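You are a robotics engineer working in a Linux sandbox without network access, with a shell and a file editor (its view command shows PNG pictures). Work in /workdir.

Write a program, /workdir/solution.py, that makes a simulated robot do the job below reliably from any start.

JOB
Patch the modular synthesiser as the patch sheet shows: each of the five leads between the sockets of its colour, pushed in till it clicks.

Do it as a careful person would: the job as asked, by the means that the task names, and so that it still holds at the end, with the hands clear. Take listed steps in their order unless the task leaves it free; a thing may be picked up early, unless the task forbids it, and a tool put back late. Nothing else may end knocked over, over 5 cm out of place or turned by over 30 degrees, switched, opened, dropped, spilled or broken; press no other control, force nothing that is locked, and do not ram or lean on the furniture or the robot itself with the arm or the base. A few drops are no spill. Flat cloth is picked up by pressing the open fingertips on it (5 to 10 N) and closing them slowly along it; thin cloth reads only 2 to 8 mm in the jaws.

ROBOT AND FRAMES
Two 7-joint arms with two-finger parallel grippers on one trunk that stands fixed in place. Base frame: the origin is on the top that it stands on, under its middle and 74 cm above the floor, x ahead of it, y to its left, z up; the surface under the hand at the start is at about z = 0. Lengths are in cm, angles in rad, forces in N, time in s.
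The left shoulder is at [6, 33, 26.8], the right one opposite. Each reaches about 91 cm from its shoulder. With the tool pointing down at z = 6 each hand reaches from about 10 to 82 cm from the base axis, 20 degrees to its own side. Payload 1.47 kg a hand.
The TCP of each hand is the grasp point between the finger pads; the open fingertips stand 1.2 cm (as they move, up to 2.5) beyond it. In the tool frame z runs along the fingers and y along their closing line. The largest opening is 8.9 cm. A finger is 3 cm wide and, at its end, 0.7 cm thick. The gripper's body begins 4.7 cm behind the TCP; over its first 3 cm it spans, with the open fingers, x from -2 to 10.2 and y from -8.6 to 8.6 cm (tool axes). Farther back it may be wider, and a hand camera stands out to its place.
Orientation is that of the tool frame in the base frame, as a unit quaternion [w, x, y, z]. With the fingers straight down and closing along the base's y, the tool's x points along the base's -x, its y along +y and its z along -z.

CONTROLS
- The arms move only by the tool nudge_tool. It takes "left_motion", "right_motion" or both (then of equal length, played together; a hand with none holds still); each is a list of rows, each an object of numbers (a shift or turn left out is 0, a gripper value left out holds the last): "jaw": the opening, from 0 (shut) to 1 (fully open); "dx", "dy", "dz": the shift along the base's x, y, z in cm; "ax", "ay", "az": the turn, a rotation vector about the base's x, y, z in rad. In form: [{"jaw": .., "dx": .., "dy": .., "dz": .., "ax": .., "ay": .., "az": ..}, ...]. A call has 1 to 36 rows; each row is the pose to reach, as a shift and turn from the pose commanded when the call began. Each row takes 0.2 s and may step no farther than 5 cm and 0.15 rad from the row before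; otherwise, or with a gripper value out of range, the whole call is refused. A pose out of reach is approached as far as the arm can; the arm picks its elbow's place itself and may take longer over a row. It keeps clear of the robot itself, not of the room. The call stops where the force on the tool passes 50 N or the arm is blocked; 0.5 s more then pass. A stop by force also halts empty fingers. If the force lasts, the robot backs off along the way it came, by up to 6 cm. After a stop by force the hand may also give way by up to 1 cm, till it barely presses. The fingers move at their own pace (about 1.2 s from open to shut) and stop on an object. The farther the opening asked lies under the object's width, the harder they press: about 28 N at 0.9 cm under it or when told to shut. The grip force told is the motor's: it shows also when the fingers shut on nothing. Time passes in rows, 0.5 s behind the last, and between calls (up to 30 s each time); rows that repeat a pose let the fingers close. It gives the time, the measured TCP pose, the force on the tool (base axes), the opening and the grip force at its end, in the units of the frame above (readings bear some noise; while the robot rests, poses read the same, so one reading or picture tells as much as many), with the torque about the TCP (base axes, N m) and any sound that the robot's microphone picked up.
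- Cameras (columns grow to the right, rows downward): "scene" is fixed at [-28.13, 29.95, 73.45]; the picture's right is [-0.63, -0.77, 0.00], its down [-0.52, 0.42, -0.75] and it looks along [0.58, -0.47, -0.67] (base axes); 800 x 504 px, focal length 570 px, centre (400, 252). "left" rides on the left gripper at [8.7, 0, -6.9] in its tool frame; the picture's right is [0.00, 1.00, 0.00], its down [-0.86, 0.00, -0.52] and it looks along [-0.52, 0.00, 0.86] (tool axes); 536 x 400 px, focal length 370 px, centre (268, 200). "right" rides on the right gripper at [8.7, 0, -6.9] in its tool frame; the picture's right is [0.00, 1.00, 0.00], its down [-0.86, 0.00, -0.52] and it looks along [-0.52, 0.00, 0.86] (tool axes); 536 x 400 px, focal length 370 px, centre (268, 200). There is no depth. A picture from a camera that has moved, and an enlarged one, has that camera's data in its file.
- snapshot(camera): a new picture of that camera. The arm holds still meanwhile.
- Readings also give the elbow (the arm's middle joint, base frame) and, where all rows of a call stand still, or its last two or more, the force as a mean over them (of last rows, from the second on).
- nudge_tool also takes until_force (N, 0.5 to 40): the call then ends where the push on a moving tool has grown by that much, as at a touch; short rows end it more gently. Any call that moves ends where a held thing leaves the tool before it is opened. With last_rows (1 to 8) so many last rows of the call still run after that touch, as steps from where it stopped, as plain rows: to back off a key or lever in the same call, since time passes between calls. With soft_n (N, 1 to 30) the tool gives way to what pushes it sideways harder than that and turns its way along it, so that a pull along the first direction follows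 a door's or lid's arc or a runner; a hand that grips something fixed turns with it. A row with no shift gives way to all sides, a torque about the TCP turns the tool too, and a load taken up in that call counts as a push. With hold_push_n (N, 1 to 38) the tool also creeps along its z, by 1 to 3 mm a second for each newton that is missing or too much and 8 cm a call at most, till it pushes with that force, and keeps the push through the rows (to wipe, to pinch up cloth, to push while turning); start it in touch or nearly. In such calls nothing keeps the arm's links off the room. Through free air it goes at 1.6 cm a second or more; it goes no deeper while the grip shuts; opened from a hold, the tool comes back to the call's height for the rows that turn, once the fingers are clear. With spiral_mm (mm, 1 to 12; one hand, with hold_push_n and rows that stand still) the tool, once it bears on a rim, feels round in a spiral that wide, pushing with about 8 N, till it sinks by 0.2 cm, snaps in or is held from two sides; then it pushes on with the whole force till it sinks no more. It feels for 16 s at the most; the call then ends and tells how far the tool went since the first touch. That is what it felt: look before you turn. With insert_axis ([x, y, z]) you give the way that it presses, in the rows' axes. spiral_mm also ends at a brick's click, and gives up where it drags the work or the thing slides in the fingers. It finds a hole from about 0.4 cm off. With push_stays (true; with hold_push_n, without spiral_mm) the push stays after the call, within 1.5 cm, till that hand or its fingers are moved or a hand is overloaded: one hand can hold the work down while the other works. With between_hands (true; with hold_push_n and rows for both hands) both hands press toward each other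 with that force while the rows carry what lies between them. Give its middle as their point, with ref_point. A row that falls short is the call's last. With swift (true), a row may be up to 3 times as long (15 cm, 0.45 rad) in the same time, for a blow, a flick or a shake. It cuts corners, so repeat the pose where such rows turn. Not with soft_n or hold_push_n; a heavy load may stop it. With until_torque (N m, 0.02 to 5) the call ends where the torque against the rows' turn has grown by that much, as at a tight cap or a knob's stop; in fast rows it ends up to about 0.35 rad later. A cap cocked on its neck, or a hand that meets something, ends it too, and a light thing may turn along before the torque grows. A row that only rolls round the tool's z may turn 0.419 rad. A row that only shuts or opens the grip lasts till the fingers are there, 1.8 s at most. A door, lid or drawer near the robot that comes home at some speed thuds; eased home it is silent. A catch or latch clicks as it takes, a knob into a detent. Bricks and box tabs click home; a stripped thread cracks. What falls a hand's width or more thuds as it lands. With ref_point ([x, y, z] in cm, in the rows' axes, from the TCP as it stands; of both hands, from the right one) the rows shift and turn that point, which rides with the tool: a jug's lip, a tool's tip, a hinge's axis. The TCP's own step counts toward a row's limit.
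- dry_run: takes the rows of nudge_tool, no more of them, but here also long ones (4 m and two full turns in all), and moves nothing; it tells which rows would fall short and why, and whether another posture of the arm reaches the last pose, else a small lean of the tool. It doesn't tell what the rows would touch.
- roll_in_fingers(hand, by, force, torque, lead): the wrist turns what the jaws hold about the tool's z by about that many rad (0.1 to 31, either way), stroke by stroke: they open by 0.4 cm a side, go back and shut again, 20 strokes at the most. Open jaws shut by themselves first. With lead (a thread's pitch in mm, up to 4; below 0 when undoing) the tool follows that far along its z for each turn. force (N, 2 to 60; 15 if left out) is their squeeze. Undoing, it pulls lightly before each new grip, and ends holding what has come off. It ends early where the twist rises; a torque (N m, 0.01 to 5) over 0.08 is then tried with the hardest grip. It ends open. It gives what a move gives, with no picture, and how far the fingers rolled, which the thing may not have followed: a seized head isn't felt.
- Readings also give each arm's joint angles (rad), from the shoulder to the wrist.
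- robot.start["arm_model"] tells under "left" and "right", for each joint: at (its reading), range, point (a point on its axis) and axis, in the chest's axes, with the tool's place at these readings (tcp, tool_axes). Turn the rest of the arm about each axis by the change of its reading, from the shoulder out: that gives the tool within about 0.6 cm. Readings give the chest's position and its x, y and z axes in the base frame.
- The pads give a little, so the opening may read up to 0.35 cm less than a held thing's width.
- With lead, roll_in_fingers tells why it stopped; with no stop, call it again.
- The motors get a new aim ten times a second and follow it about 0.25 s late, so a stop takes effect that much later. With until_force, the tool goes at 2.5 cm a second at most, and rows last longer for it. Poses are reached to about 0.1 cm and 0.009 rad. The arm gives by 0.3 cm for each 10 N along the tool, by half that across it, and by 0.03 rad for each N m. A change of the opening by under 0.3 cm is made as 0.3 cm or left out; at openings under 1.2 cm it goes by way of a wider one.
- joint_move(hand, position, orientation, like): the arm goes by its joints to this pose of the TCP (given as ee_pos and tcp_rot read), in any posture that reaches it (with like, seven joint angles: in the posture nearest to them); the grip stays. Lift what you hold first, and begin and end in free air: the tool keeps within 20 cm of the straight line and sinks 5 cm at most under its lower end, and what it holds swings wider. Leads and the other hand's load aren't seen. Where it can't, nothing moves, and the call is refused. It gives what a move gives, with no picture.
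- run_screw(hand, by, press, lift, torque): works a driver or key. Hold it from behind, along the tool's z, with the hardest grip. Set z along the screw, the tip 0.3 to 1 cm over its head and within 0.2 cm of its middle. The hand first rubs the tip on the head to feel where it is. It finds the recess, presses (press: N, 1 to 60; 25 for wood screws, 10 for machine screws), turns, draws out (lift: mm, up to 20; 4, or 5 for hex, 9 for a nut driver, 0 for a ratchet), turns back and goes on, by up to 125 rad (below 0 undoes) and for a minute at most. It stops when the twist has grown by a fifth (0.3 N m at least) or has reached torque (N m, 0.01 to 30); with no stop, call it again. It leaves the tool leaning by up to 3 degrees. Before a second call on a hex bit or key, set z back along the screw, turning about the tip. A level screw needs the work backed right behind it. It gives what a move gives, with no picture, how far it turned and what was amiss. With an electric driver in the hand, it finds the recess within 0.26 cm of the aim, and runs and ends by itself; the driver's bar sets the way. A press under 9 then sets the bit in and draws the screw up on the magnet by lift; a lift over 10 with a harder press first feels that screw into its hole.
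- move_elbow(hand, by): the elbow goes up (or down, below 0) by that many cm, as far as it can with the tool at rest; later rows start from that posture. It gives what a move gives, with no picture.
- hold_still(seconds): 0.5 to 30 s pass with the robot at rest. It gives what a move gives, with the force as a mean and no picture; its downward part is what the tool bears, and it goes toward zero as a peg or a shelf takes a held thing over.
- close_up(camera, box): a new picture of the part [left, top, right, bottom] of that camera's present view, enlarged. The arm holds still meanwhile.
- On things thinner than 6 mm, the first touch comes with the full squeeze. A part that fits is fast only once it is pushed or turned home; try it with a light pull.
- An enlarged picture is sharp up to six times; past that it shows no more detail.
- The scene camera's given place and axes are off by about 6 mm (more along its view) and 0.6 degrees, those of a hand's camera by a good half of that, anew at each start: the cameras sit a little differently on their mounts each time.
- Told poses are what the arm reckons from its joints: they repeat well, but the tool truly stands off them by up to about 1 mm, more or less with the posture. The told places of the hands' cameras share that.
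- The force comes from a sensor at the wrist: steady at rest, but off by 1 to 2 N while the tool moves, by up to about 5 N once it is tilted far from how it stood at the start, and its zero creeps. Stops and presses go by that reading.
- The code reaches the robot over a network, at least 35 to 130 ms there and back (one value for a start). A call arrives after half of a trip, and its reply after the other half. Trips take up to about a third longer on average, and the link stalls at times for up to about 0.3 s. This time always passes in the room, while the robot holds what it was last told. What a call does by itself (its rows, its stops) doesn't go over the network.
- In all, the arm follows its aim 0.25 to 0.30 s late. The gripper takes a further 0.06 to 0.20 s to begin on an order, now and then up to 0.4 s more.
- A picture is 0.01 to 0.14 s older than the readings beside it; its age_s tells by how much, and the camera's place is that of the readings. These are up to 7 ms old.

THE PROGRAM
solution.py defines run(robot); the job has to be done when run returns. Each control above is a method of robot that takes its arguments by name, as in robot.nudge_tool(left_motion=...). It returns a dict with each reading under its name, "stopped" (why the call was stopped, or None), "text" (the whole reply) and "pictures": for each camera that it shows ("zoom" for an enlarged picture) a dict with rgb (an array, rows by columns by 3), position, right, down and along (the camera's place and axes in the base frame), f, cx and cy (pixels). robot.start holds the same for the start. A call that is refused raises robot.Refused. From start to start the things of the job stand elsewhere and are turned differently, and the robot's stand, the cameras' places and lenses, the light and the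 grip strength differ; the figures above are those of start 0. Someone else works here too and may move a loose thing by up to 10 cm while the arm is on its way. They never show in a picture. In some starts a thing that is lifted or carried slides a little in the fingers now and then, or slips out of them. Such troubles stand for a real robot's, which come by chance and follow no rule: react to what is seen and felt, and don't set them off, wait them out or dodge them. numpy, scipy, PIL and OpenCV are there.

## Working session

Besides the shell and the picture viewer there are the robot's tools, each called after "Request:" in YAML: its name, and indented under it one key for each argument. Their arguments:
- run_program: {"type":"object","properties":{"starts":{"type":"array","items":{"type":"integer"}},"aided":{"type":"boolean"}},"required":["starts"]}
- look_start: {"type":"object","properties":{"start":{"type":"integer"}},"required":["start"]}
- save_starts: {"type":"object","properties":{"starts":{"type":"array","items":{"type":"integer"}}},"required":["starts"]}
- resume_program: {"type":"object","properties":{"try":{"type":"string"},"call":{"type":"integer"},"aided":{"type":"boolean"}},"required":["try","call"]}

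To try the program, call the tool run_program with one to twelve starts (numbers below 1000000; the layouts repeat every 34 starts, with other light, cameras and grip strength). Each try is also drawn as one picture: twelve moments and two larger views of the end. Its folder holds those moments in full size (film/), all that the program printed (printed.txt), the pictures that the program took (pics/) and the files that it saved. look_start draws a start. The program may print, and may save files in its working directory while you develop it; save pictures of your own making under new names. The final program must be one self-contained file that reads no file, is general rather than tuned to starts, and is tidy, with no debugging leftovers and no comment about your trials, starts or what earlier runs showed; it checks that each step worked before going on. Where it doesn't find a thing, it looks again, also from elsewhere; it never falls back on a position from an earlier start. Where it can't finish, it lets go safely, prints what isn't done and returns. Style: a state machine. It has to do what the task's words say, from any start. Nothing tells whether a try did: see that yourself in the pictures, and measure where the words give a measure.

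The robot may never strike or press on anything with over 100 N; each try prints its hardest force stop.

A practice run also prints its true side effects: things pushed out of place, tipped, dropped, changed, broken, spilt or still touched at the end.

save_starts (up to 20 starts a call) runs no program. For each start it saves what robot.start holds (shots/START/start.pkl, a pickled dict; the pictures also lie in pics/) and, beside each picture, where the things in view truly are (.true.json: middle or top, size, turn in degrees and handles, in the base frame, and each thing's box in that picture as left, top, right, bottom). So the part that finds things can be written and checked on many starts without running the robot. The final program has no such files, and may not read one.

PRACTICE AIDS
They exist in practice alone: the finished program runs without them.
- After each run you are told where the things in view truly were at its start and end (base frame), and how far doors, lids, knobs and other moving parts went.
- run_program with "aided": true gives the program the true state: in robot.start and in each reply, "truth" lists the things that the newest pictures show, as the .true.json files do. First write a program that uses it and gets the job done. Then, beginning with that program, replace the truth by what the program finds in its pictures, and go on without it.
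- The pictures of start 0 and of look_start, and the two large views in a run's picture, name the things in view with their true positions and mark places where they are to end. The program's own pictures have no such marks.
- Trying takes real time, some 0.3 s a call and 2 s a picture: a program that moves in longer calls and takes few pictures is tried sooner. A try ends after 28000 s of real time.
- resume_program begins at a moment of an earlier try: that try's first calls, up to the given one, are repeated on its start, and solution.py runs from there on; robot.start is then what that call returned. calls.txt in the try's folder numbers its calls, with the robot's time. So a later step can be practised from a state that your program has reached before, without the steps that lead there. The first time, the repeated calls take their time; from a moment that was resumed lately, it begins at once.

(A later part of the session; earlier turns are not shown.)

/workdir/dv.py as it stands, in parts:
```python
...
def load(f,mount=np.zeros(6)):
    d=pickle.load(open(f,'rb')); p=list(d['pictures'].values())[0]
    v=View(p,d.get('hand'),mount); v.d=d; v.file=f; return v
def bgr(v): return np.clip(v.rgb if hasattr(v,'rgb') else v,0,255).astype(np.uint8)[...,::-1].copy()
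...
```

```bash
cd /workdir && ls && ls src && cat src/a_geom.py src/b_motion.py
```

```text
base.py
dv.py
e1.py
e2.py
e3.py
e4.py
e5.py
e6.py
e7.py
e8.py
e9.py
kin.py
lay.py
mont.py
pics
runs
shots
solution.py
src
start0
t1.py
t10.py
t2.py
t3.py
t4.py
t5.py
t6.py
t7.py
t8.py
t9.py
tmp
x1.py
a_geom.py
b_motion.py
c_view.py
d_synth.py
e_sheet.py
"""Patch the modular synthesiser as its patch sheet shows.

A plug lies flat but has to go in upright, so both hands work on each lead.
The holder picks one plug up by its pin and lifts it till the other one hangs
free.  The inserter takes the hanging plug and pushes it home, then takes the
held plug over and pushes that one home too.

Lengths are in cm, forces in N and angles in degrees (joint angles in rad).
A pose is [x, y, z, azimuth of the hand's camera, tilt, roll].
"""
import itertools

import cv2
import numpy as np
from scipy import ndimage
from scipy.optimize import least_squares
from scipy.spatial.transform import Rotation

HANDS = ("left", "right")
OTHER = {"left": "right", "right": "left"}
SIDE = {"left": 1, "right": -1}
COLOURS = ("red", "yellow", "green", "blue", "white")
UP = np.array([0.0, 0.0, 1.0])

# The gripper.
OPENING = 8.89
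FINGER_REACH = 2.54
FINGER_HALF = 1.5

# A plug, measured along its axis from the front face of its barrel.
PIN_LENGTH, PIN_RADIUS = 1.4, 0.175
BARREL_LENGTH, BARREL_RADIUS = 2.2, 0.625
GUARD_LENGTH, CORD_RADIUS = 1.0, 0.2

# The synthesiser, in its own frame (x to the rear, y to the left).
CASE_HALF = np.array([8.2, 16.0])
PANEL_Z, KNOB_Z = 4.8, 6.4
SOCKETS = np.array([(x, 12.5 - 5 * c) for x in (0.48, -4.42) for c in range(6)])
KNOBS = np.array([(4.4, 12.5 - 5 * c) for c in range(6)])


class Trouble(Exception):
    """A step did not work out."""


# ----------------------------------------------------------------- geometry

def unit(v):
    return np.asarray(v, float) / np.linalg.norm(v)


def heading(azimuth):
    a = np.radians(azimuth)
    return np.array([np.cos(a), np.sin(a), 0.0])


def azimuth_of(v):
    return np.degrees(np.arctan2(v[1], v[0]))


def wrap(angle):
    return (angle + 180.0) % 360.0 - 180.0


def turn(rotvec):
    return cv2.Rodrigues(np.asarray(rotvec, float))[0]


def rotvec_of(matrix):
    return cv2.Rodrigues(np.ascontiguousarray(matrix))[0].ravel()


def axes_of(pose):
    """The tool's axes.  At no tilt it points down; tilt > 0 lowers the camera."""
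    azimuth, tilt, roll = np.radians(pose[3:])
    return (turn([0, 0, azimuth - np.pi]) @ turn([0, -tilt, 0]) @ turn([roll, 0, 0])
            * [-1, 1, -1])


def angles_of(axes, near=0.0):
    yaw, pitch, roll = Rotation.from_matrix(axes * [-1, 1, -1]).as_euler("ZYX", degrees=True)
    return np.array([near + wrap(yaw + 180 - near), -pitch, roll])


def pose_at(point, azimuth, tilt=0.0, roll=0.0, ref=(0, 0, 0)):
    """The pose that puts the tool's point `ref` at `point`."""
    pose = np.r_[point, azimuth, tilt, roll].astype(float)
    pose[:3] -= axes_of(pose) @ ref
    return pose


def shifted(pose, shift):
    return pose + np.r_[shift, 0, 0, 0]


def to_base(pose, local):
    return pose[:3] + np.asarray(local) @ axes_of(pose).T


def to_tool(pose, point):
    return (np.asarray(point) - pose[:3]) @ axes_of(pose)


class Frame:
    """The place and turn of a thing that stands on the table."""

    def __init__(self, x, y, yaw):
        self.origin, self.yaw = np.array([x, y, 0.0]), yaw
        self.axes = turn([0, 0, np.radians(yaw)])

    def to_base(self, xy, z=0.0):
        return self.origin + np.asarray(xy) @ self.axes[:, :2].T + z * UP

    def to_local(self, points):
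        return (np.asarray(points) - self.origin) @ self.axes


# --------------------------------------------------------------- kinematics

# Balls that cover an arm when it stands straight up: the number of joints
# that carry the ball, its place from the shoulder, and its radius.
ARM_BALLS = np.array([
    (0, 0, 0, -24, 5.2), (0, 0, 0, -19, 5.0), (0, 0, 0, -14, 5.0), (0, 0, 0, -9, 5.2),
    (1, 0, -2, -2, 6.2), (2, 0, 6.5, 0, 5.8), (2, 0, 6, 7, 5.8), (2, 0, 2, 11, 6.0),
    (2, 0, 0, 17, 5.5), (3, 1, 0, 23, 6.0),
    (3, 5.2, 4, 29.3, 5.5), (3, 5.2, -4, 29.3, 5.5), (4, 1, 0, 35, 6.5), (4, -2.5, 0, 42, 5.2),
    (5, -2.5, 0, 49, 4.8), (5, -2.5, 0, 56, 5.8),
    (5, -2.5, 2.5, 63.6, 4.8), (5, -2.5, -2.5, 63.6, 4.8),
    (6, -10.1, 0, 64, 5.0), (6, -10.1, 0, 69.5, 4.6)])
# Balls that cover the hand: place in the tool frame, radius, share of the opening.
HAND_BALLS = np.array([
    (0, 0, -14, 4.3, 0), (0, 0, -10, 4.0, 0), (0, 2.6, -7, 2.4, 0), (0, -2.6, -7, 2.4, 0),
    (6.2, 0, -10.2, 1.4, 0), (9.0, 0, -7.3, 2.3, 0),
    (0, 3.4, -4, 1.6, 0.36), (0, -3.4, -4, 1.6, -0.36),
    (0, 0.9, -1.2, 1.6, 0.5), (0, -0.9, -1.2, 1.6, -0.5),
    (0.8, 0.3, 1.6, 0.75, 0.5), (0.8, -0.3, 1.6, 0.75, -0.5),
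    (-0.8, 0.3, 1.6, 0.75, 0.5), (-0.8, -0.3, 1.6, 0.75, -0.5)])
RADII = np.r_[ARM_BALLS[:, 4], HAND_BALLS[:, 3]]
TRUNK = slice(0, 10)
MOVING = slice(10, None)
FOREHAND = slice(len(ARM_BALLS) - 4, None)
FINGERS = slice(len(RADII) - 6, None)


class Chain:
    """The kinematics of one arm, solved the way its controller does."""

    def __init__(self, model, chest):
        self.low, self.high = np.array(model["range"]).T
        self._set(np.array(model["point"]) + chest, np.array(model["axis"]),
                  np.array(model["tcp"]) + chest, np.array(model["tool_axes"]).T)
        tcp, axes, points, joint_axes, _, _ = self.forward(-np.array(model["at"]))
        self._set(points, joint_axes, tcp, axes)
        self.shoulder = points[0]

    def _set(self, points, joint_axes, tcp, axes):
        self.points, self.tcp, self.axes = points, tcp, axes
        self.joint_axes = joint_axes / np.linalg.norm(joint_axes, axis=1)[:, None]
        self.cross = np.array([np.cross(np.eye(3), a) for a in self.joint_axes])
        self.cross2 = self.cross @ self.cross

    def forward(self, q):
        steps = (np.eye(3) + np.sin(q)[:, None, None] * self.cross
                 + (1 - np.cos(q))[:, None, None] * self.cross2)
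        turns, shifts = np.empty((8, 3, 3)), np.zeros((8, 3))
        turns[0] = np.eye(3)
        points = np.empty((7, 3))
        for i in range(7):
            points[i] = turns[i] @ self.points[i] + shifts[i]
            turns[i + 1] = turns[i] @ steps[i]
            shifts[i + 1] = points[i] - turns[i + 1] @ self.points[i]
        joint_axes = np.einsum("nij,nj->ni", turns[:7], self.joint_axes)
        return (turns[7] @ self.tcp + shifts[7], turns[7] @ self.axes,
                points, joint_axes, turns, shifts)

    def solve(self, pose, q, rounds=25):
        """The joint angles near q that reach the pose, or None."""
        goal = axes_of(pose)
        for _ in range(rounds):
            tcp, axes, points, a, _, _ = self.forward(q)
            error = np.r_[(pose[:3] - tcp) / 30, rotvec_of(goal @ axes.T)]
            if np.abs(error).max() < 2e-3:
                return q
            lever = (tcp - points) / 30
            jacobian = np.vstack([(a[:, [1, 2, 0]] * lever[:, [2, 0, 1]]
                                   - a[:, [2, 0, 1]] * lever[:, [1, 2, 0]]).T, a.T])
            error *= min(1, 0.3 / np.linalg.norm(error))
            free = np.ones(7)
            for _ in range(2):
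                step = free * (jacobian.T @ np.linalg.solve(
                    (jacobian * free) @ jacobian.T + 1e-4 * np.eye(6), error))
                beyond = (q + step > self.high) | (q + step < self.low)
                if not beyond.any():
                    break
                free[beyond] = 0
            q = np.clip(q + step, self.low, self.high)
        return None

    def slack(self, q):
        """How far the nearest joint is from its limit."""
        return min((q - self.low).min(), (self.high - q).min())

    def balls(self, q, opening):
        tcp, axes, _, _, turns, shifts = self.forward(q)
        link = ARM_BALLS[:, 0].astype(int)
        arm = np.einsum("nij,nj->ni", turns[link], ARM_BALLS[:, 1:4] + self.shoulder) + shifts[link]
        hand = HAND_BALLS[:, :3] + np.outer(HAND_BALLS[:, 4], [0, opening, 0])
        return np.vstack([arm, tcp + hand @ axes.T])


# ------------------------------------------------------------------- motion

SHEET_HALF, SHEET_DEPTH, SHEET_HEIGHT = 21.0, 10.6, 29.5
SHEET_LEAN = np.radians(15.0)
MAST = np.array([(0, 0, 2, 4.6), (0, 0, 6, 4.0)]
                + [(x, 0, 9.3, 3.0) for x in (5.2, 2, -2, -7)]
                + [(-0.27 * h, 0, 10 + h, 3.0) for h in range(4, 56, 5)]
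                + [(-12, 0, 74, 9.0)])


def box_distance(points, low, high):
    beyond = np.maximum(np.asarray(low) - points, points - np.asarray(high))
    return np.linalg.norm(np.maximum(beyond, 0), axis=-1) + np.minimum(beyond.max(-1), 0)


def ball_distance(a, a_radii, b, b_radii):
    return (np.linalg.norm(a[:, None] - b[None], axis=-1) - a_radii[:, None] - b_radii).min()


class Room:
    """What the arms have to keep clear of."""

    def __init__(self):
        self.synth = None
        self.sheet = None
        self.cord_height = 0.0

    def clearance(self, balls, working):
        """The least gap of one arm.  A working hand may come near its work."""
        points, radii = balls[MOVING], RADII[MOVING]
        gap = ball_distance(points, radii, MAST[:, :3], MAST[:, 3])
        if self.sheet is None:
            tall = np.minimum(box_distance(points, (35, -45, 0), (60, 35, 30)), 44 - points[:, 0])
        else:
            x, y, z = self.sheet.to_local(points).T
            face = z * np.sin(SHEET_LEAN) - x * np.cos(SHEET_LEAN)
            outside = np.maximum(np.c_[face, np.abs(y) - SHEET_HALF, z - SHEET_HEIGHT], 0)
            tall = np.minimum(np.linalg.norm(outside, axis=1), SHEET_DEPTH + 0.5 - x)
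        low = points[:, 2] - (0.0 if working else 6.0)
        if self.synth is not None:
            local = self.synth.to_local(points)
            top = 5.1 if working else max(KNOB_Z, self.cord_height)
            low = np.minimum(low, box_distance(local, np.r_[-CASE_HALF, 0], np.r_[CASE_HALF, top]))
            low = np.minimum(low, box_distance(local, (3.6, -13.4, 0), (5.2, 13.4, KNOB_Z)))
        low = low - radii
        if working:
            low = low[:-6]
        return min(gap, (tall - radii).min(), low.min())


class Arms:
    """Both arms: readings, checked straight moves and routes through free air."""

    def __init__(self, robot, room):
        self.robot, self.room = robot, room
        chest = np.array(robot.start["chest position"])
        self.chain = {h: Chain(robot.start["arm_model"][h], chest) for h in HANDS}
        self.pose = {h: np.array([0, 0, 0, 180.0, 0, 0]) for h in HANDS}
        self.q, self.width, self.force = {}, {}, {}
        self.random = np.random.default_rng(0)
        self._read(robot.start)
        self.home = {h: np.array([27.0, 38 * SIDE[h], 38, 45 * SIDE[h], 0, 0]) for h in HANDS}
        rest = {h: np.array([0, -0.6, 0, 1.9, 0, 1.2, 0]) for h in HANDS}
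        self.home_q = {h: self.chain[h].solve(self.home[h], rest[h], 60) for h in HANDS}

    def _read(self, reply):
        for hand in HANDS:
            w, x, y, z = reply[hand + "_tcp_rot"]
            axes = Rotation.from_quat([x, y, z, w]).as_matrix()
            self.pose[hand] = np.r_[reply[hand + "_ee_pos"], angles_of(axes, self.pose[hand][3])]
            self.q[hand] = np.array(reply[hand + "_joint angles"], float)
            self.width[hand] = reply[hand + "_grip_width"]
            self.force[hand] = np.array(reply[hand + "_wrist_force"], float)

    def call(self, control, **arguments):
        try:
            reply = getattr(self.robot, control)(**arguments)
        except self.robot.Refused as refusal:
            raise Trouble(f"{control} was refused: {refusal}")
        if "left_ee_pos" in reply:
            self._read(reply)
        return reply

    # Foreseeing moves.

    def gap(self, q, working=False, openings=None, moving=HANDS):
        """The least gap of the moving arms to the room, themselves and the other arm."""
        openings = {**self.width, **(openings or {})}
        balls = {h: self.chain[h].balls(q[h], openings[h]) for h in q}
        gaps = []
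        for hand, b in balls.items():
            if hand in moving:
                gaps.append(self.room.clearance(b, working))
                gaps.append(ball_distance(b[FOREHAND], RADII[FOREHAND], b[TRUNK], RADII[TRUNK]))
        if len(balls) == 2:
            keep = slice(0, -8) if working else slice(None)
            left, right = balls["left"], balls["right"]
            gaps.append(ball_distance(left[keep], RADII[keep], right, RADII))
            gaps.append(ball_distance(left, RADII, right[keep], RADII[keep]))
        return min(gaps)

    def trace(self, starts, goals, q, margin, working=False, openings=None):
        """The joint angles after a straight move, or None where it would not do."""
        q = dict(q)
        margin = min(margin, self.gap(q, working, openings, goals) - 0.1)
        count = max(row_count(starts[h], goals[h], 4.0, 12.0) for h in goals)
        for i in range(1, count + 1):
            for hand in goals:
                q[hand] = self.chain[hand].solve(
                    starts[hand] + (goals[hand] - starts[hand]) * i / count, q[hand])
                if q[hand] is None:
                    return None
            if self.gap(q, working, openings, goals) < margin:
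                return None
        return q

    def reach(self, hand, pose):
        """The posture in which one arm, coming from its rest, takes a pose, or None."""
        chain, home = self.chain[hand], self.home[hand]
        outward = azimuth_of(pose[:3] - chain.shoulder)
        goal = np.r_[pose[:3], outward + wrap(pose[3] - outward), pose[4:]]
        q = self.home_q[hand]
        count = row_count(home, goal, 12.0, 30.0)
        for i in range(1, count + 1):
            q = chain.solve(home + (goal - home) * i / count, q)
            if q is None:
                return None
        return q

    def _routes(self, hand, goal):
        start = self.pose[hand]
        ends = [np.r_[goal[:3], start[3] + wrap(goal[3] - start[3]) + k, goal[4:]]
                for k in (0, 360, -360)]
        ends = [e for e in ends if abs(e[3] - start[3]) < 380]
        for end in ends:
            yield [end]
        for height in (max(start[2], goal[2]), 28.0, 40.0):
            for end in ends:
                yield [np.r_[start[:2], max(height, start[2]), start[3:]],
                       np.r_[end[:2], max(height, end[2]), end[3:]], end]
        for attempt in range(60):
            end = ends[attempt % len(ends)]
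            low = np.array([16, min(start[1], end[1], 25 * SIDE[hand]) - 8, 24])
            high = np.array([32, max(start[1], end[1], 25 * SIDE[hand]) + 8, 50])
            via = self.random.uniform(low, high)
            before, after = np.r_[via, start[3], 0, 0], np.r_[via, end[3], 0, 0]
            rise = shifted(start, max(0, 16 - start[2]) * UP)
            sink = shifted(end, max(0, 16 - end[2]) * UP)
            share = self.random.uniform()
            yield [rise, before, after, sink, end] if attempt % 4 > 1 else \
                [rise, before + (after - before) * share, sink, end]

    def route(self, hand, goal, margin=1.0, working=False, then=()):
        """Way points to a pose from which the moves `then` are possible too, or None."""
        for points in self._routes(hand, goal):
            spin = np.array([0, 0, 0, points[-1][3] - goal[3], 0, 0])
            here, q = self.pose[hand], self.q
            for i, point in enumerate(points + [p + spin for p in then]):
                close = working or i >= len(points)
                q = self.trace({hand: here}, {hand: point}, q, 0.2 if close else margin, close)
                if q is None:
                    break
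                here = point
            else:
                return points
        return None

    # Moving.

    def travel(self, hand, goal, jaw=None, **options):
        """Bring one hand to a pose by a way that is clear."""
        points = self.route(hand, goal, **options)
        if points is None:
            raise Trouble(f"the {hand} hand has no clear way")
        for point in points:
            self.move({hand: point}, jaw=jaw, exact_turn=True)

    def move(self, goals, jaw=None, step=4.0, rest=0, exact_turn=False, **options):
        """Move in a straight line.  Tells whether a touch that was felt for ended it."""
        if not exact_turn:
            goals = {h: np.r_[g[:3], self.pose[h][3] + wrap(g[3] - self.pose[h][3]), g[4:]]
                     for h, g in goals.items()}
        starts = {h: self.pose[h].copy() for h in goals}
        count = max(row_count(starts[h], goals[h], step, 7.5) for h in goals)
        shares = list(np.arange(1, count + 1) / count) + [1.0] * rest
        size = 20 if any(abs(goals[h][3] - starts[h][3]) > 150 for h in goals) else 36
        for first in range(0, len(shares), size):
            part = shares[first:first + size]
            motion = {h + "_motion": self.rows(h, [starts[h] + (goals[h] - starts[h]) * s
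                                                   for s in part], jaw) for h in goals}
            reply = self.call("nudge_tool", **motion, **options)
            if reply["stopped"]:
                if "until_force" in options and "left the tool" not in reply["stopped"]:
                    return True
                raise Trouble(reply["stopped"])
        for hand, goal in goals.items():
            if np.linalg.norm(self.pose[hand][:3] - goal[:3]) > 0.7 \
                    or np.abs(wrap(self.pose[hand][3:] - goal[3:])).max() > 4:
                raise Trouble(f"the {hand} hand fell short")
        return False

    def rows(self, hand, poses, jaw=None):
        here = self.pose[hand]
        back = axes_of(here).T
        rows = []
        for pose in poses:
            values = np.r_[pose[:3] - here[:3], rotvec_of(axes_of(pose) @ back)]
            rows.append(dict(zip(("dx", "dy", "dz", "ax", "ay", "az"), map(float, values))))
            if jaw is not None:
                rows[-1]["jaw"] = float(jaw / OPENING)
        return rows

    def grip(self, hand, opening):
        """Set the fingers and tell how far apart they came to rest."""
        self.call("nudge_tool", **{hand + "_motion": [{"jaw": float(opening / OPENING)}] * 3})
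        return self.width[hand]

    def go_home(self, hand, jaw=None):
        """Bring a hand to its rest pose, and its arm to the posture that plans start from."""
        self.travel(hand, self.home[hand], jaw)
        if np.abs(self.q[hand] - self.home_q[hand]).max() > 0.15:
            x, y, z, w = Rotation.from_matrix(axes_of(self.home[hand])).as_quat()
            self.call("joint_move", hand=hand, position=self.home[hand][:3].tolist(),
                      orientation=[w, x, y, z], like=self.home_q[hand].tolist())


def row_count(start, goal, step, angle):
    change = goal - start
    spin = np.hypot(change[3], change[4]) + abs(change[5])
    return max(1, int(np.ceil(max(np.linalg.norm(change[:3]) / step, spin / angle))))
```

```bash
cd /workdir && cat src/c_view.py src/d_synth.py src/e_sheet.py dv.py x1.py t6.py
```

```text
# ----------------------------------------------------------------- pictures

CAMERA_IN_TOOL = np.array([8.7, 0.0, -6.9])
CAMERA_PITCH = 31.0


def camera_pose(target, distance, azimuth, tilt):
    """The pose in which a hand's camera looks at a point from that far."""
    pitch = np.radians(CAMERA_PITCH)
    ahead = CAMERA_IN_TOOL + distance * np.array([-np.sin(pitch), 0, np.cos(pitch)])
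    return pose_at(target, azimuth, tilt, ref=ahead)


class View:
    """A picture with its camera.  `mount` corrects the camera's told place and axes."""

    def __init__(self, picture, camera, mount=np.zeros(6)):
        self.rgb = np.asarray(picture["rgb"], np.float32)
        self.camera = camera
        self.f = float(picture["f"])
        self.centre = np.array([picture["cx"], picture["cy"]], float) - 0.5
        self.told_place = np.array(picture["position"], float)
        self.told_axes = np.array([picture[k] for k in ("right", "down", "along")], float).T
        self.correct(mount)

    def correct(self, mount):
        self.place = self.told_place + self.told_axes @ mount[:3]
        self.axes = self.told_axes @ turn(mount[3:])

    def project(self, points):
        local = (np.asarray(points) - self.place) @ self.axes
        return self.centre + self.f * local[..., :2] / np.maximum(local[..., 2:], 1e-3)

    def ray(self, pixels):
        flat = (np.asarray(pixels, float) - self.centre) / self.f
        return np.concatenate([flat, np.ones_like(flat[..., :1])], -1) @ self.axes.T

    def on_level(self, pixels, z):
        ray = self.ray(pixels)
        return self.place + ray * (z - self.place[2]) / ray[..., 2:]

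    def scale(self, point):
        """Pixels for each cm at that point."""
        return self.f / ((np.asarray(point) - self.place) @ self.axes[:, 2])

    def shows(self, points, border=0):
        pixels = self.project(points)
        return ((pixels >= border) & (pixels <= np.array(self.rgb.shape[1::-1]) - 1 - border)).all(-1)

    def sample(self, points, image=None):
        return sample(self.rgb if image is None else image, self.project(points))


def sample(image, pixels):
    """The picture's values at any array of pixel places."""
    pixels = np.asarray(pixels, np.float32)
    flat = pixels.reshape(-1, 2)
    padded = np.concatenate([flat, np.zeros((-len(flat) % 512, 2), np.float32)]).reshape(-1, 512, 2)
    values = cv2.remap(image, padded, None, cv2.INTER_LINEAR, borderMode=cv2.BORDER_REPLICATE)
    return values.reshape(-1, *image.shape[2:])[:len(flat)].reshape(pixels.shape[:-1] + image.shape[2:])


# -------------------------------------------------- finding the synthesiser




def level_grid(x_range, y_range, z, density):
    """Points of a level plane, as an image with x along its rows."""
    xs = np.arange(x_range[0], x_range[1], 1 / density)
    ys = np.arange(y_range[0], y_range[1], 1 / density)
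    return np.stack(np.broadcast_arrays(xs[:, None], ys[None], z), -1)


def polar_grid(radius, density):
    n = int(radius * density)
    x, y = np.mgrid[-n:n + 1, -n:n + 1] / density
    return np.hypot(x, y), np.arctan2(y, x)


def mean_under(image, weights):
    return cv2.filter2D(image, -1, (weights / weights.sum()).astype(np.float32),
                        borderType=cv2.BORDER_REPLICATE)


def ring_contrast(grey, density, inner=0.33, outer=0.62):
    """How much darker than all around it a ring is, for each place of an image."""
    r, angle = polar_grid(outer + 0.45, density)
    ring = (r >= inner) & (r < outer - 0.03)
    around = (r > outer + 0.05) & (r < outer + 0.38)
    contrasts = []
    for middle in np.arange(4) * np.pi / 2:
        quarter = np.cos(angle - middle) > 0.6
        light = mean_under(grey, around & quarter)
        contrasts.append((light - mean_under(grey, ring & quarter)) / (light + 15))
    return np.min(contrasts, 0)


def search_synth(view):
    """The rough frame of the synthesiser from its pattern of sockets and knobs, and a score."""
    density = 6
    grid = level_grid((4, 46), (-52, 38), PANEL_Z, density)
    maps = []
    for lift, inner, outer, spread in ((0.0, 0.3, 0.62, 3), (0.9, 0.0, 0.9, 5)):
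        points = grid + lift * UP
        contrast = ring_contrast(view.sample(points).mean(-1), density, inner, outer)
        contrast = np.clip(contrast, 0, 0.3) * view.shows(points, 3)
        maps.append(cv2.GaussianBlur(cv2.dilate(contrast, np.ones((spread, spread))), (0, 0), 1))
    best = (0.0, None)
    for yaw in np.arange(-45, 45.1, 1.0):
        frame = Frame(0, 0, yaw)
        total = sum(np.roll(layer, -np.round(spot[:2] * density).astype(int), (0, 1))
                    for layer, spots in zip(maps, (SOCKETS, KNOBS)) for spot in frame.to_base(spots))
        i, j = np.unravel_index(total.argmax(), total.shape)
        if total[i, j] > best[0]:
            best = (total[i, j], Frame(*grid[i, j, :2], yaw))
    return best[1], best[0] / (0.3 * (len(SOCKETS) + len(KNOBS)))


def peak_of(score):
    """The place of an image's highest value, finer than a pixel."""
    i, j = np.unravel_index(score[1:-1, 1:-1].argmax(), np.subtract(score.shape, 2))
    near = score[i:i + 3, j:j + 3]
    fine = [0.5 * (a - c) / min(a - 2 * b + c, -1e-9) for a, b, c in (near[:, 1], near[1])]
    return np.array([i + 1, j + 1]) + np.clip(fine, -1, 1)


def spot_rings(view, frame, reach=0.9):
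    """The pixels of those sockets that a picture shows free near their expected places."""
    density, found = 20, {}
    half = reach + 1.1
    r, _ = polar_grid(1.0, density)
    for index, centre in enumerate(frame.to_base(SOCKETS, PANEL_Z)):
        if not view.shows(centre, 0.9 * view.scale(centre)) or view.scale(centre) < 6:
            continue
        grid = centre + level_grid((-half, half), (-half, half), 0.0, density)
        grey = view.sample(grid).mean(-1)
        contrast = ring_contrast(grey, density)[22:-22, 22:-22]
        if contrast.max() < 0.25:
            continue
        edge = mean_under(grey, (r > 0.62) & (r < 0.87)) - mean_under(grey, (r > 0.37) & (r < 0.62))
        edge = cv2.GaussianBlur(edge, (0, 0), 1.0)[22:-22, 22:-22]
        place = peak_of(np.where(ndimage.maximum_filter(contrast, 7) == contrast.max(), edge, 0))
        found[index] = view.project(grid[22, 22] + np.r_[place / density, 0])
    return found


def fit_synth(sightings, frame, mounts=None):
    """Fit the frame to (view, rings) pairs; with `mounts` also the cameras' mounts.

    Gives the frame, the mounts and the number of rings that agree.
    """
    cameras = sorted(mounts or ())
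    spread = np.array([0.35] * 3 + [0.007] * 3)

    def misses(values):
        sockets = Frame(*values[:3]).to_base(SOCKETS, PANEL_Z)
        parts = []
        for view, rings in sightings:
            if cameras:
                view.correct(values[3:].reshape(-1, 6)[cameras.index(view.camera)] * spread)
            for index, pixel in rings.items():
                parts.append((view.project(sockets[index]) - pixel) / view.scale(sockets[index]))
        return np.reshape(parts, (-1, 2))

    start = np.concatenate([frame.origin[:2], [frame.yaw]] + [mounts[c] / spread for c in cameras])
    values = least_squares(lambda v: np.r_[misses(v).ravel() / 0.08, 0.5 * v[3:]], start,
                           loss="soft_l1").x
    agreeing = int((np.linalg.norm(misses(values), axis=1) < 0.2).sum())
    return Frame(*values[:3]), dict(zip(cameras, values[3:].reshape(-1, 6) * spread)), agreeing


# -------------------------------------------------- reading the patch sheet

# The spots of the sheet's diagram: how far up its face, and how far to the left.
SHEET_SPOTS = np.c_[SOCKETS[:, 0] + 19.7, SOCKETS[:, 1]]
# The inks, as shares of the paper's red, green and blue.
INKS = {"red": (0.85, 0.22, 0.2), "yellow": (1.0, 0.8, 0.17), "green": (0.27, 0.65, 0.38),
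        "blue": (0.2, 0.43, 0.88), "white": (1.0, 1.0, 1.0), None: (0.2, 0.2, 0.23)}


def on_sheet(places, spots):
    """Where spots of the face lie, for sheets at places (x, y, yaw)."""
    places = np.asarray(places, float)[..., None, :]
    c, s = np.cos(np.radians(places[..., 2])), np.sin(np.radians(places[..., 2]))
    back, left = spots[:, 0] * np.sin(SHEET_LEAN), spots[:, 1]
    return np.stack(np.broadcast_arrays(places[..., 0] + c * back - s * left,
                                        places[..., 1] + s * back + c * left,
                                        spots[:, 0] * np.cos(SHEET_LEAN)), -1)


def read_sheet(view):
    """The sheet's frame and the two sockets of each colour, or None."""
    density = 0.95 * view.scale(view.place + view.axes[:, 2] * (42 - view.place[0]) / view.axes[0, 2])
    logs = np.log(view.rgb + 15)
    r, angle = polar_grid(1.4, density)
    middle = mean_under(logs, r < 0.5)
    steps = [np.linalg.norm(middle - mean_under(logs, (r > 0.9) & (r < 1.3) & (np.cos(angle - a) > 0.8)),
                            axis=-1) for a in np.arange(6) * np.pi / 3]
    discs = np.minimum(np.sort(steps, 0)[1], 0.4)

    place = np.array([38.0, -5.0, 0.0])
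    for spans, pitch in (((12, 36, 20), (0.7, 0.4, 2.5)), ((1.0, 0.6, 3), (0.15, 0.1, 0.5))):
        places = place + np.stack(np.meshgrid(*[np.arange(-a, a + b, b) for a, b in zip(spans, pitch)]),
                                  -1).reshape(-1, 3)
        spots = on_sheet(places, SHEET_SPOTS)
        scores = (view.sample(spots, discs) * view.shows(spots, 3)).mean(1)
        place = places[scores.argmax()]
    if scores.max() < 0.27:
        return None

    smooth = cv2.GaussianBlur(view.rgb, (0, 0), 0.15 * density)
    margins = on_sheet(place, np.array([(s, y) for s in (13.5, 15, 16.5) for y in (-17, 17)]))
    paper = np.percentile(view.sample(margins, smooth), 70, axis=0)
    seen = np.log((view.sample(on_sheet(place, SHEET_SPOTS), smooth) + 15) / (paper + 15))
    inks = np.log((np.array(list(INKS.values())) * paper + 15) / (paper + 15))
    change = seen[:, None] - inks
    change -= 0.5 * change.mean(-1, keepdims=True)
    names = [list(INKS)[i] for i in np.linalg.norm(change, axis=-1).argmin(1)]
    patch = {colour: [i for i, name in enumerate(names) if name == colour] for colour in COLOURS}
    if any(len(ends) != 2 for ends in patch.values()):
        return None
    return Frame(*place), patch
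import pickle,sys,time,glob,os,json
for _f in sorted(glob.glob('/workdir/src/[a-z]_*.py')): exec(compile(open(_f).read(),_f,'exec'))
from mont import mont
np.set_printoptions(precision=2,suppress=True,linewidth=170)
def load(f,mount=np.zeros(6)):
    d=pickle.load(open(f,'rb')); p=list(d['pictures'].values())[0]
    v=View(p,d.get('hand'),mount); v.d=d; v.file=f; return v
def bgr(v): return np.clip(v.rgb if hasattr(v,'rgb') else v,0,255).astype(np.uint8)[...,::-1].copy()
def pt(p,k=1): return tuple(int(round(x*k)) for x in p)

import pickle,time,traceback
np.set_printoptions(precision=2,suppress=True,linewidth=160)
def run(robot):
    log=open('log.txt','w')
    try: go(robot,lambda *a:print(*a,file=log,flush=True))
    except Exception: traceback.print_exc(file=log); print('EXC')
def go(robot,say):
    room=Room(); a=Arms(robot,room); truth={}
    def snap(h,name,box=None):
        r=a.call('snapshot',camera=h) if box is None else a.call('close_up',camera=h,box=box)
        r['q']=dict(a.q); r['pose']=dict(a.pose); r['width']=dict(a.width); r['hand']=h
        pickle.dump(r,open(name+'.pkl','wb'))
        return View(list(r['pictures'].values())[0],h)
    a.move({h:shifted(a.pose[h],[-8*(a.pose[h][0]>25),0,7]) for h in HANDS})
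    for h in HANDS: a.go_home(h); say(h,a.q[h],a.pose[h])
    a.travel('right',camera_pose([24,-7,5],50,0,-22)); v=snap('right','over')
    fr,sc=search_synth(v); fr,_,n=fit_synth([(v,spot_rings(v,fr))],fr); room.synth=fr; c=fr.origin; say(c,fr.yaw,sc,n)
    for h in('right','left'):
        s=SIDE[h]; n=0
        for az,tilt,dist in((0,-25,24),(90*s,0,24),(-90*s,-5,20),(180,0,30),(-45*s,-31,36)):
            p=camera_pose(room.synth.to_base((-1,0),4.8),dist,az,tilt)
            try: a.travel(h,p)
            except Trouble as e: say(h,az,e); continue
            snap(h,f'cal_{h}{n}'); n+=1
        if h=='right':
          for xy in((-2,0),(7,5)):
            try:
                p=pose_at(fr.to_base(xy,12),-90+fr.yaw); a.travel(h,p,jaw=1.2,working=True); a.move({h:shifted(p,[0,0,-4.2])}); a.move({h:shifted(p,[0,0,-5.5])},step=.05,until_force=2); say('touch',xy,a.pose[h][2]-2.54); a.move({h:p},jaw=8.89)
            except Trouble as e: say(e)
        try: a.travel(h,camera_pose([42,c[1],16],34,180,28)); snap(h,'sheet_'+h)
        except Trouble as e: say(h,'sheet',e)
        y0=c[1]+s*16
        for i,y in enumerate((y0+s*10,y0+s*30)):
            try: a.travel(h,camera_pose([23,y,0],42,90*s,-25)); snap(h,f'side_{h}{i}')
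            except Trouble as e: say(h,'side',e)
        a.go_home(h)
    say(a.call('hold_still',seconds=.5)['time'])
import pickle,sys,time
exec(open('src/a_geom.py').read()+open('src/b_motion.py').read())
np.set_printoptions(precision=2,suppress=True,linewidth=160)
class Fake:
    class Refused(Exception): pass
    def __init__(s,n): s.start=pickle.load(open(f'shots/{n}/start.pkl','rb'))
if __name__=='__main__':
  for s in range(34):
    r=Fake(s); a=Arms(r,Room())
    if s==0: print(a.home_q)
    t=time.time(); out=[]
    for h in HANDS:
        p=a.route(h,a.home[h]); out.append(None if p is None else len(p))
    print(s,a.pose['left'][:3],a.pose['right'][:3],a.q['left'],'%.1f'%a.gap(a.q),out,'%.2f'%(time.time()-t))
```

```bash
cd /workdir; ls runs; ls runs/014_start0 runs/014_start0/pics | head -60
```

```text
002_start1
004_start5
005_start5
006_start5
007_start5
008_start5
009_start1
009_start10
009_start11
009_start14
009_start15
009_start16
009_start17
009_start2
009_start3
009_start6
009_start8
009_start9
010_start2
011_start2
012_start2
013_start0
013_start10
013_start12
013_start19
013_start22
013_start24
013_start4
013_start7
014_start0
runs/014_start0:
cal_left0.pkl
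cal_left1.pkl
cal_left2.pkl
cal_right0.pkl
cal_right1.pkl
cal_right2.pkl
cal_right3.pkl
cal_right4.pkl
calls.txt
film
film.png
log.txt
over.pkl
pics
printed.txt
sheet_left.pkl
sheet_right.pkl
side_left0.pkl
side_left1.pkl
side_right0.pkl
side_right1.pkl
solution.py

runs/014_start0/pics:
000_left.json
000_left.png
000_right.json
000_right.png
000_scene.json
000_scene.png
010_right.json
010_right.png
013_right.json
013_right.png
015_right.json
015_right.png
019_right.json
019_right.png
022_right.json
022_right.png
024_right.json
024_right.png
035_right.json
035_right.png
037_right.json
037_right.png
040_right.json
040_right.png
050_left.json
050_left.png
056_left.json
056_left.png
059_left.json
059_left.png
061_left.json
061_left.png
064_left.json
064_left.png
066_left.json
```

View /workdir/start0/pics/000_scene.png

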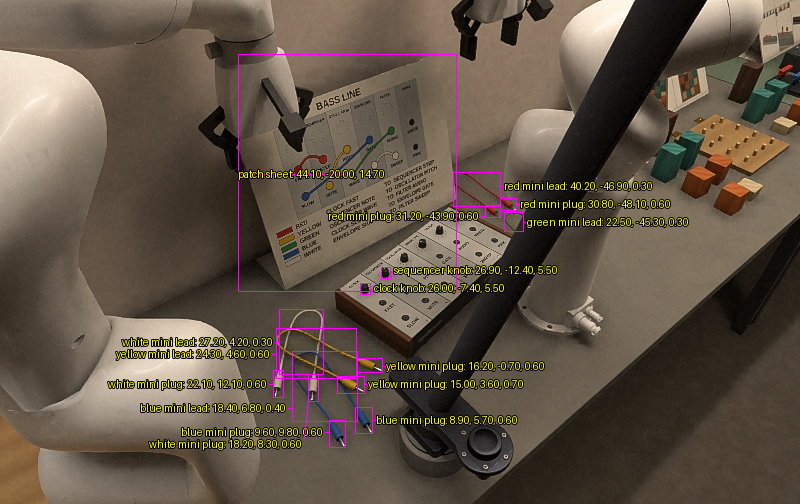

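```bash
cd /workdir && cat mont.py && cat > t11.py <<'EOF'
from dv import *
ims=[bgr(load(f)) for f in sorted(glob.glob('runs/013_*/over.pkl'))]
import cv2
rows=[np.hstack(ims[i:i+3]+[np.zeros_like(ims[0])]*(3-len(ims[i:i+3]))) for i in range(0,8,3)]
cv2.imwrite('tmp/m.png',np.vstack(rows))
print(sorted(glob.glob('runs/013_*/over.pkl')))
EOF
python t11.py; cat e7.py | head -120
```

```text
import sys, cv2, numpy as np
def mont(files, cols, out, scale=1.0, labels=None):
    ims=[cv2.imread(f) if isinstance(f,str) else f for f in files]
    ims=[cv2.resize(i,None,fx=scale,fy=scale,interpolation=cv2.INTER_AREA if scale<1 else cv2.INTER_CUBIC) for i in ims]
    h=max(i.shape[0] for i in ims); w=max(i.shape[1] for i in ims)
    rows=(len(ims)+cols-1)//cols
    M=np.zeros((rows*h,cols*w,3),np.uint8)
    for k,i in enumerate(ims):
        r,c=divmod(k,cols); M[r*h:r*h+i.shape[0],c*w:c*w+i.shape[1]]=i
        if labels: cv2.putText(M,str(labels[k]),(c*w+3,r*h+14),0,0.5,(0,255,255),1)
    cv2.imwrite(out,M)
if __name__=='__main__':
    mont(sys.argv[4:],int(sys.argv[2]),sys.argv[1],float(sys.argv[3]),[f.split('/')[-1][:-4] for f in sys.argv[4:]])
['runs/013_start0/over.pkl', 'runs/013_start10/over.pkl', 'runs/013_start12/over.pkl', 'runs/013_start19/over.pkl', 'runs/013_start22/over.pkl', 'runs/013_start24/over.pkl', 'runs/013_start4/over.pkl', 'runs/013_start7/over.pkl']
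import io,contextlib
def run(robot):
    out=[]
    with contextlib.redirect_stdout(io.StringIO()): go(robot,out)
    print('\n'.join(out))
def go(robot,out):
    b=B(robot); h='right'
    def rep(r,name=None):
        b.snap('scene',name); rr=b.last
        rr=b.call('snapshot',camera='scene')
        out.append(f'{b.pose(h)[0]} F {r[h+"_wrist_force"]} w {r[h+"_grip_width"]} {r["stopped"] and r["stopped"][:50]} '+str([t.get('corners',t['centre']) for t in rr['truth'] if t['name'][:3]=='red']))
    b.move(h,b.cmd[h][0]+[-8,-5,6])
    b.jmove(h,[12,-12,20],tool(10,36))
    b.move(h,[8.5,-9,8]); b.move(h,[8,-5,3.4],tool(-10,36),until_force=5); b.snap(h,'u0'); b.snap(h,'u1',[0,100,268,300]); b.snap(h,'u2',[134,100,402,300])
    b.move(h,[9,-12,14]); b.move(h,[9.2,-14.9,8],tool(1),jaw=.3); b.move(h,[9.2,-14.9,2.7]); r=b.move(h,jaw=0,extra=4); rep(r)
    for i,p in enumerate(([6,-14.9,3],[3,-14.9,3],[0,-14.9,3],[-3,-14.9,3],[-6,-14.9,3])):
        rep(b.move(h,p,until_force=6,step=1),'p%d'%i)
    b.snap('scene','z',[380,230,540,350])
```

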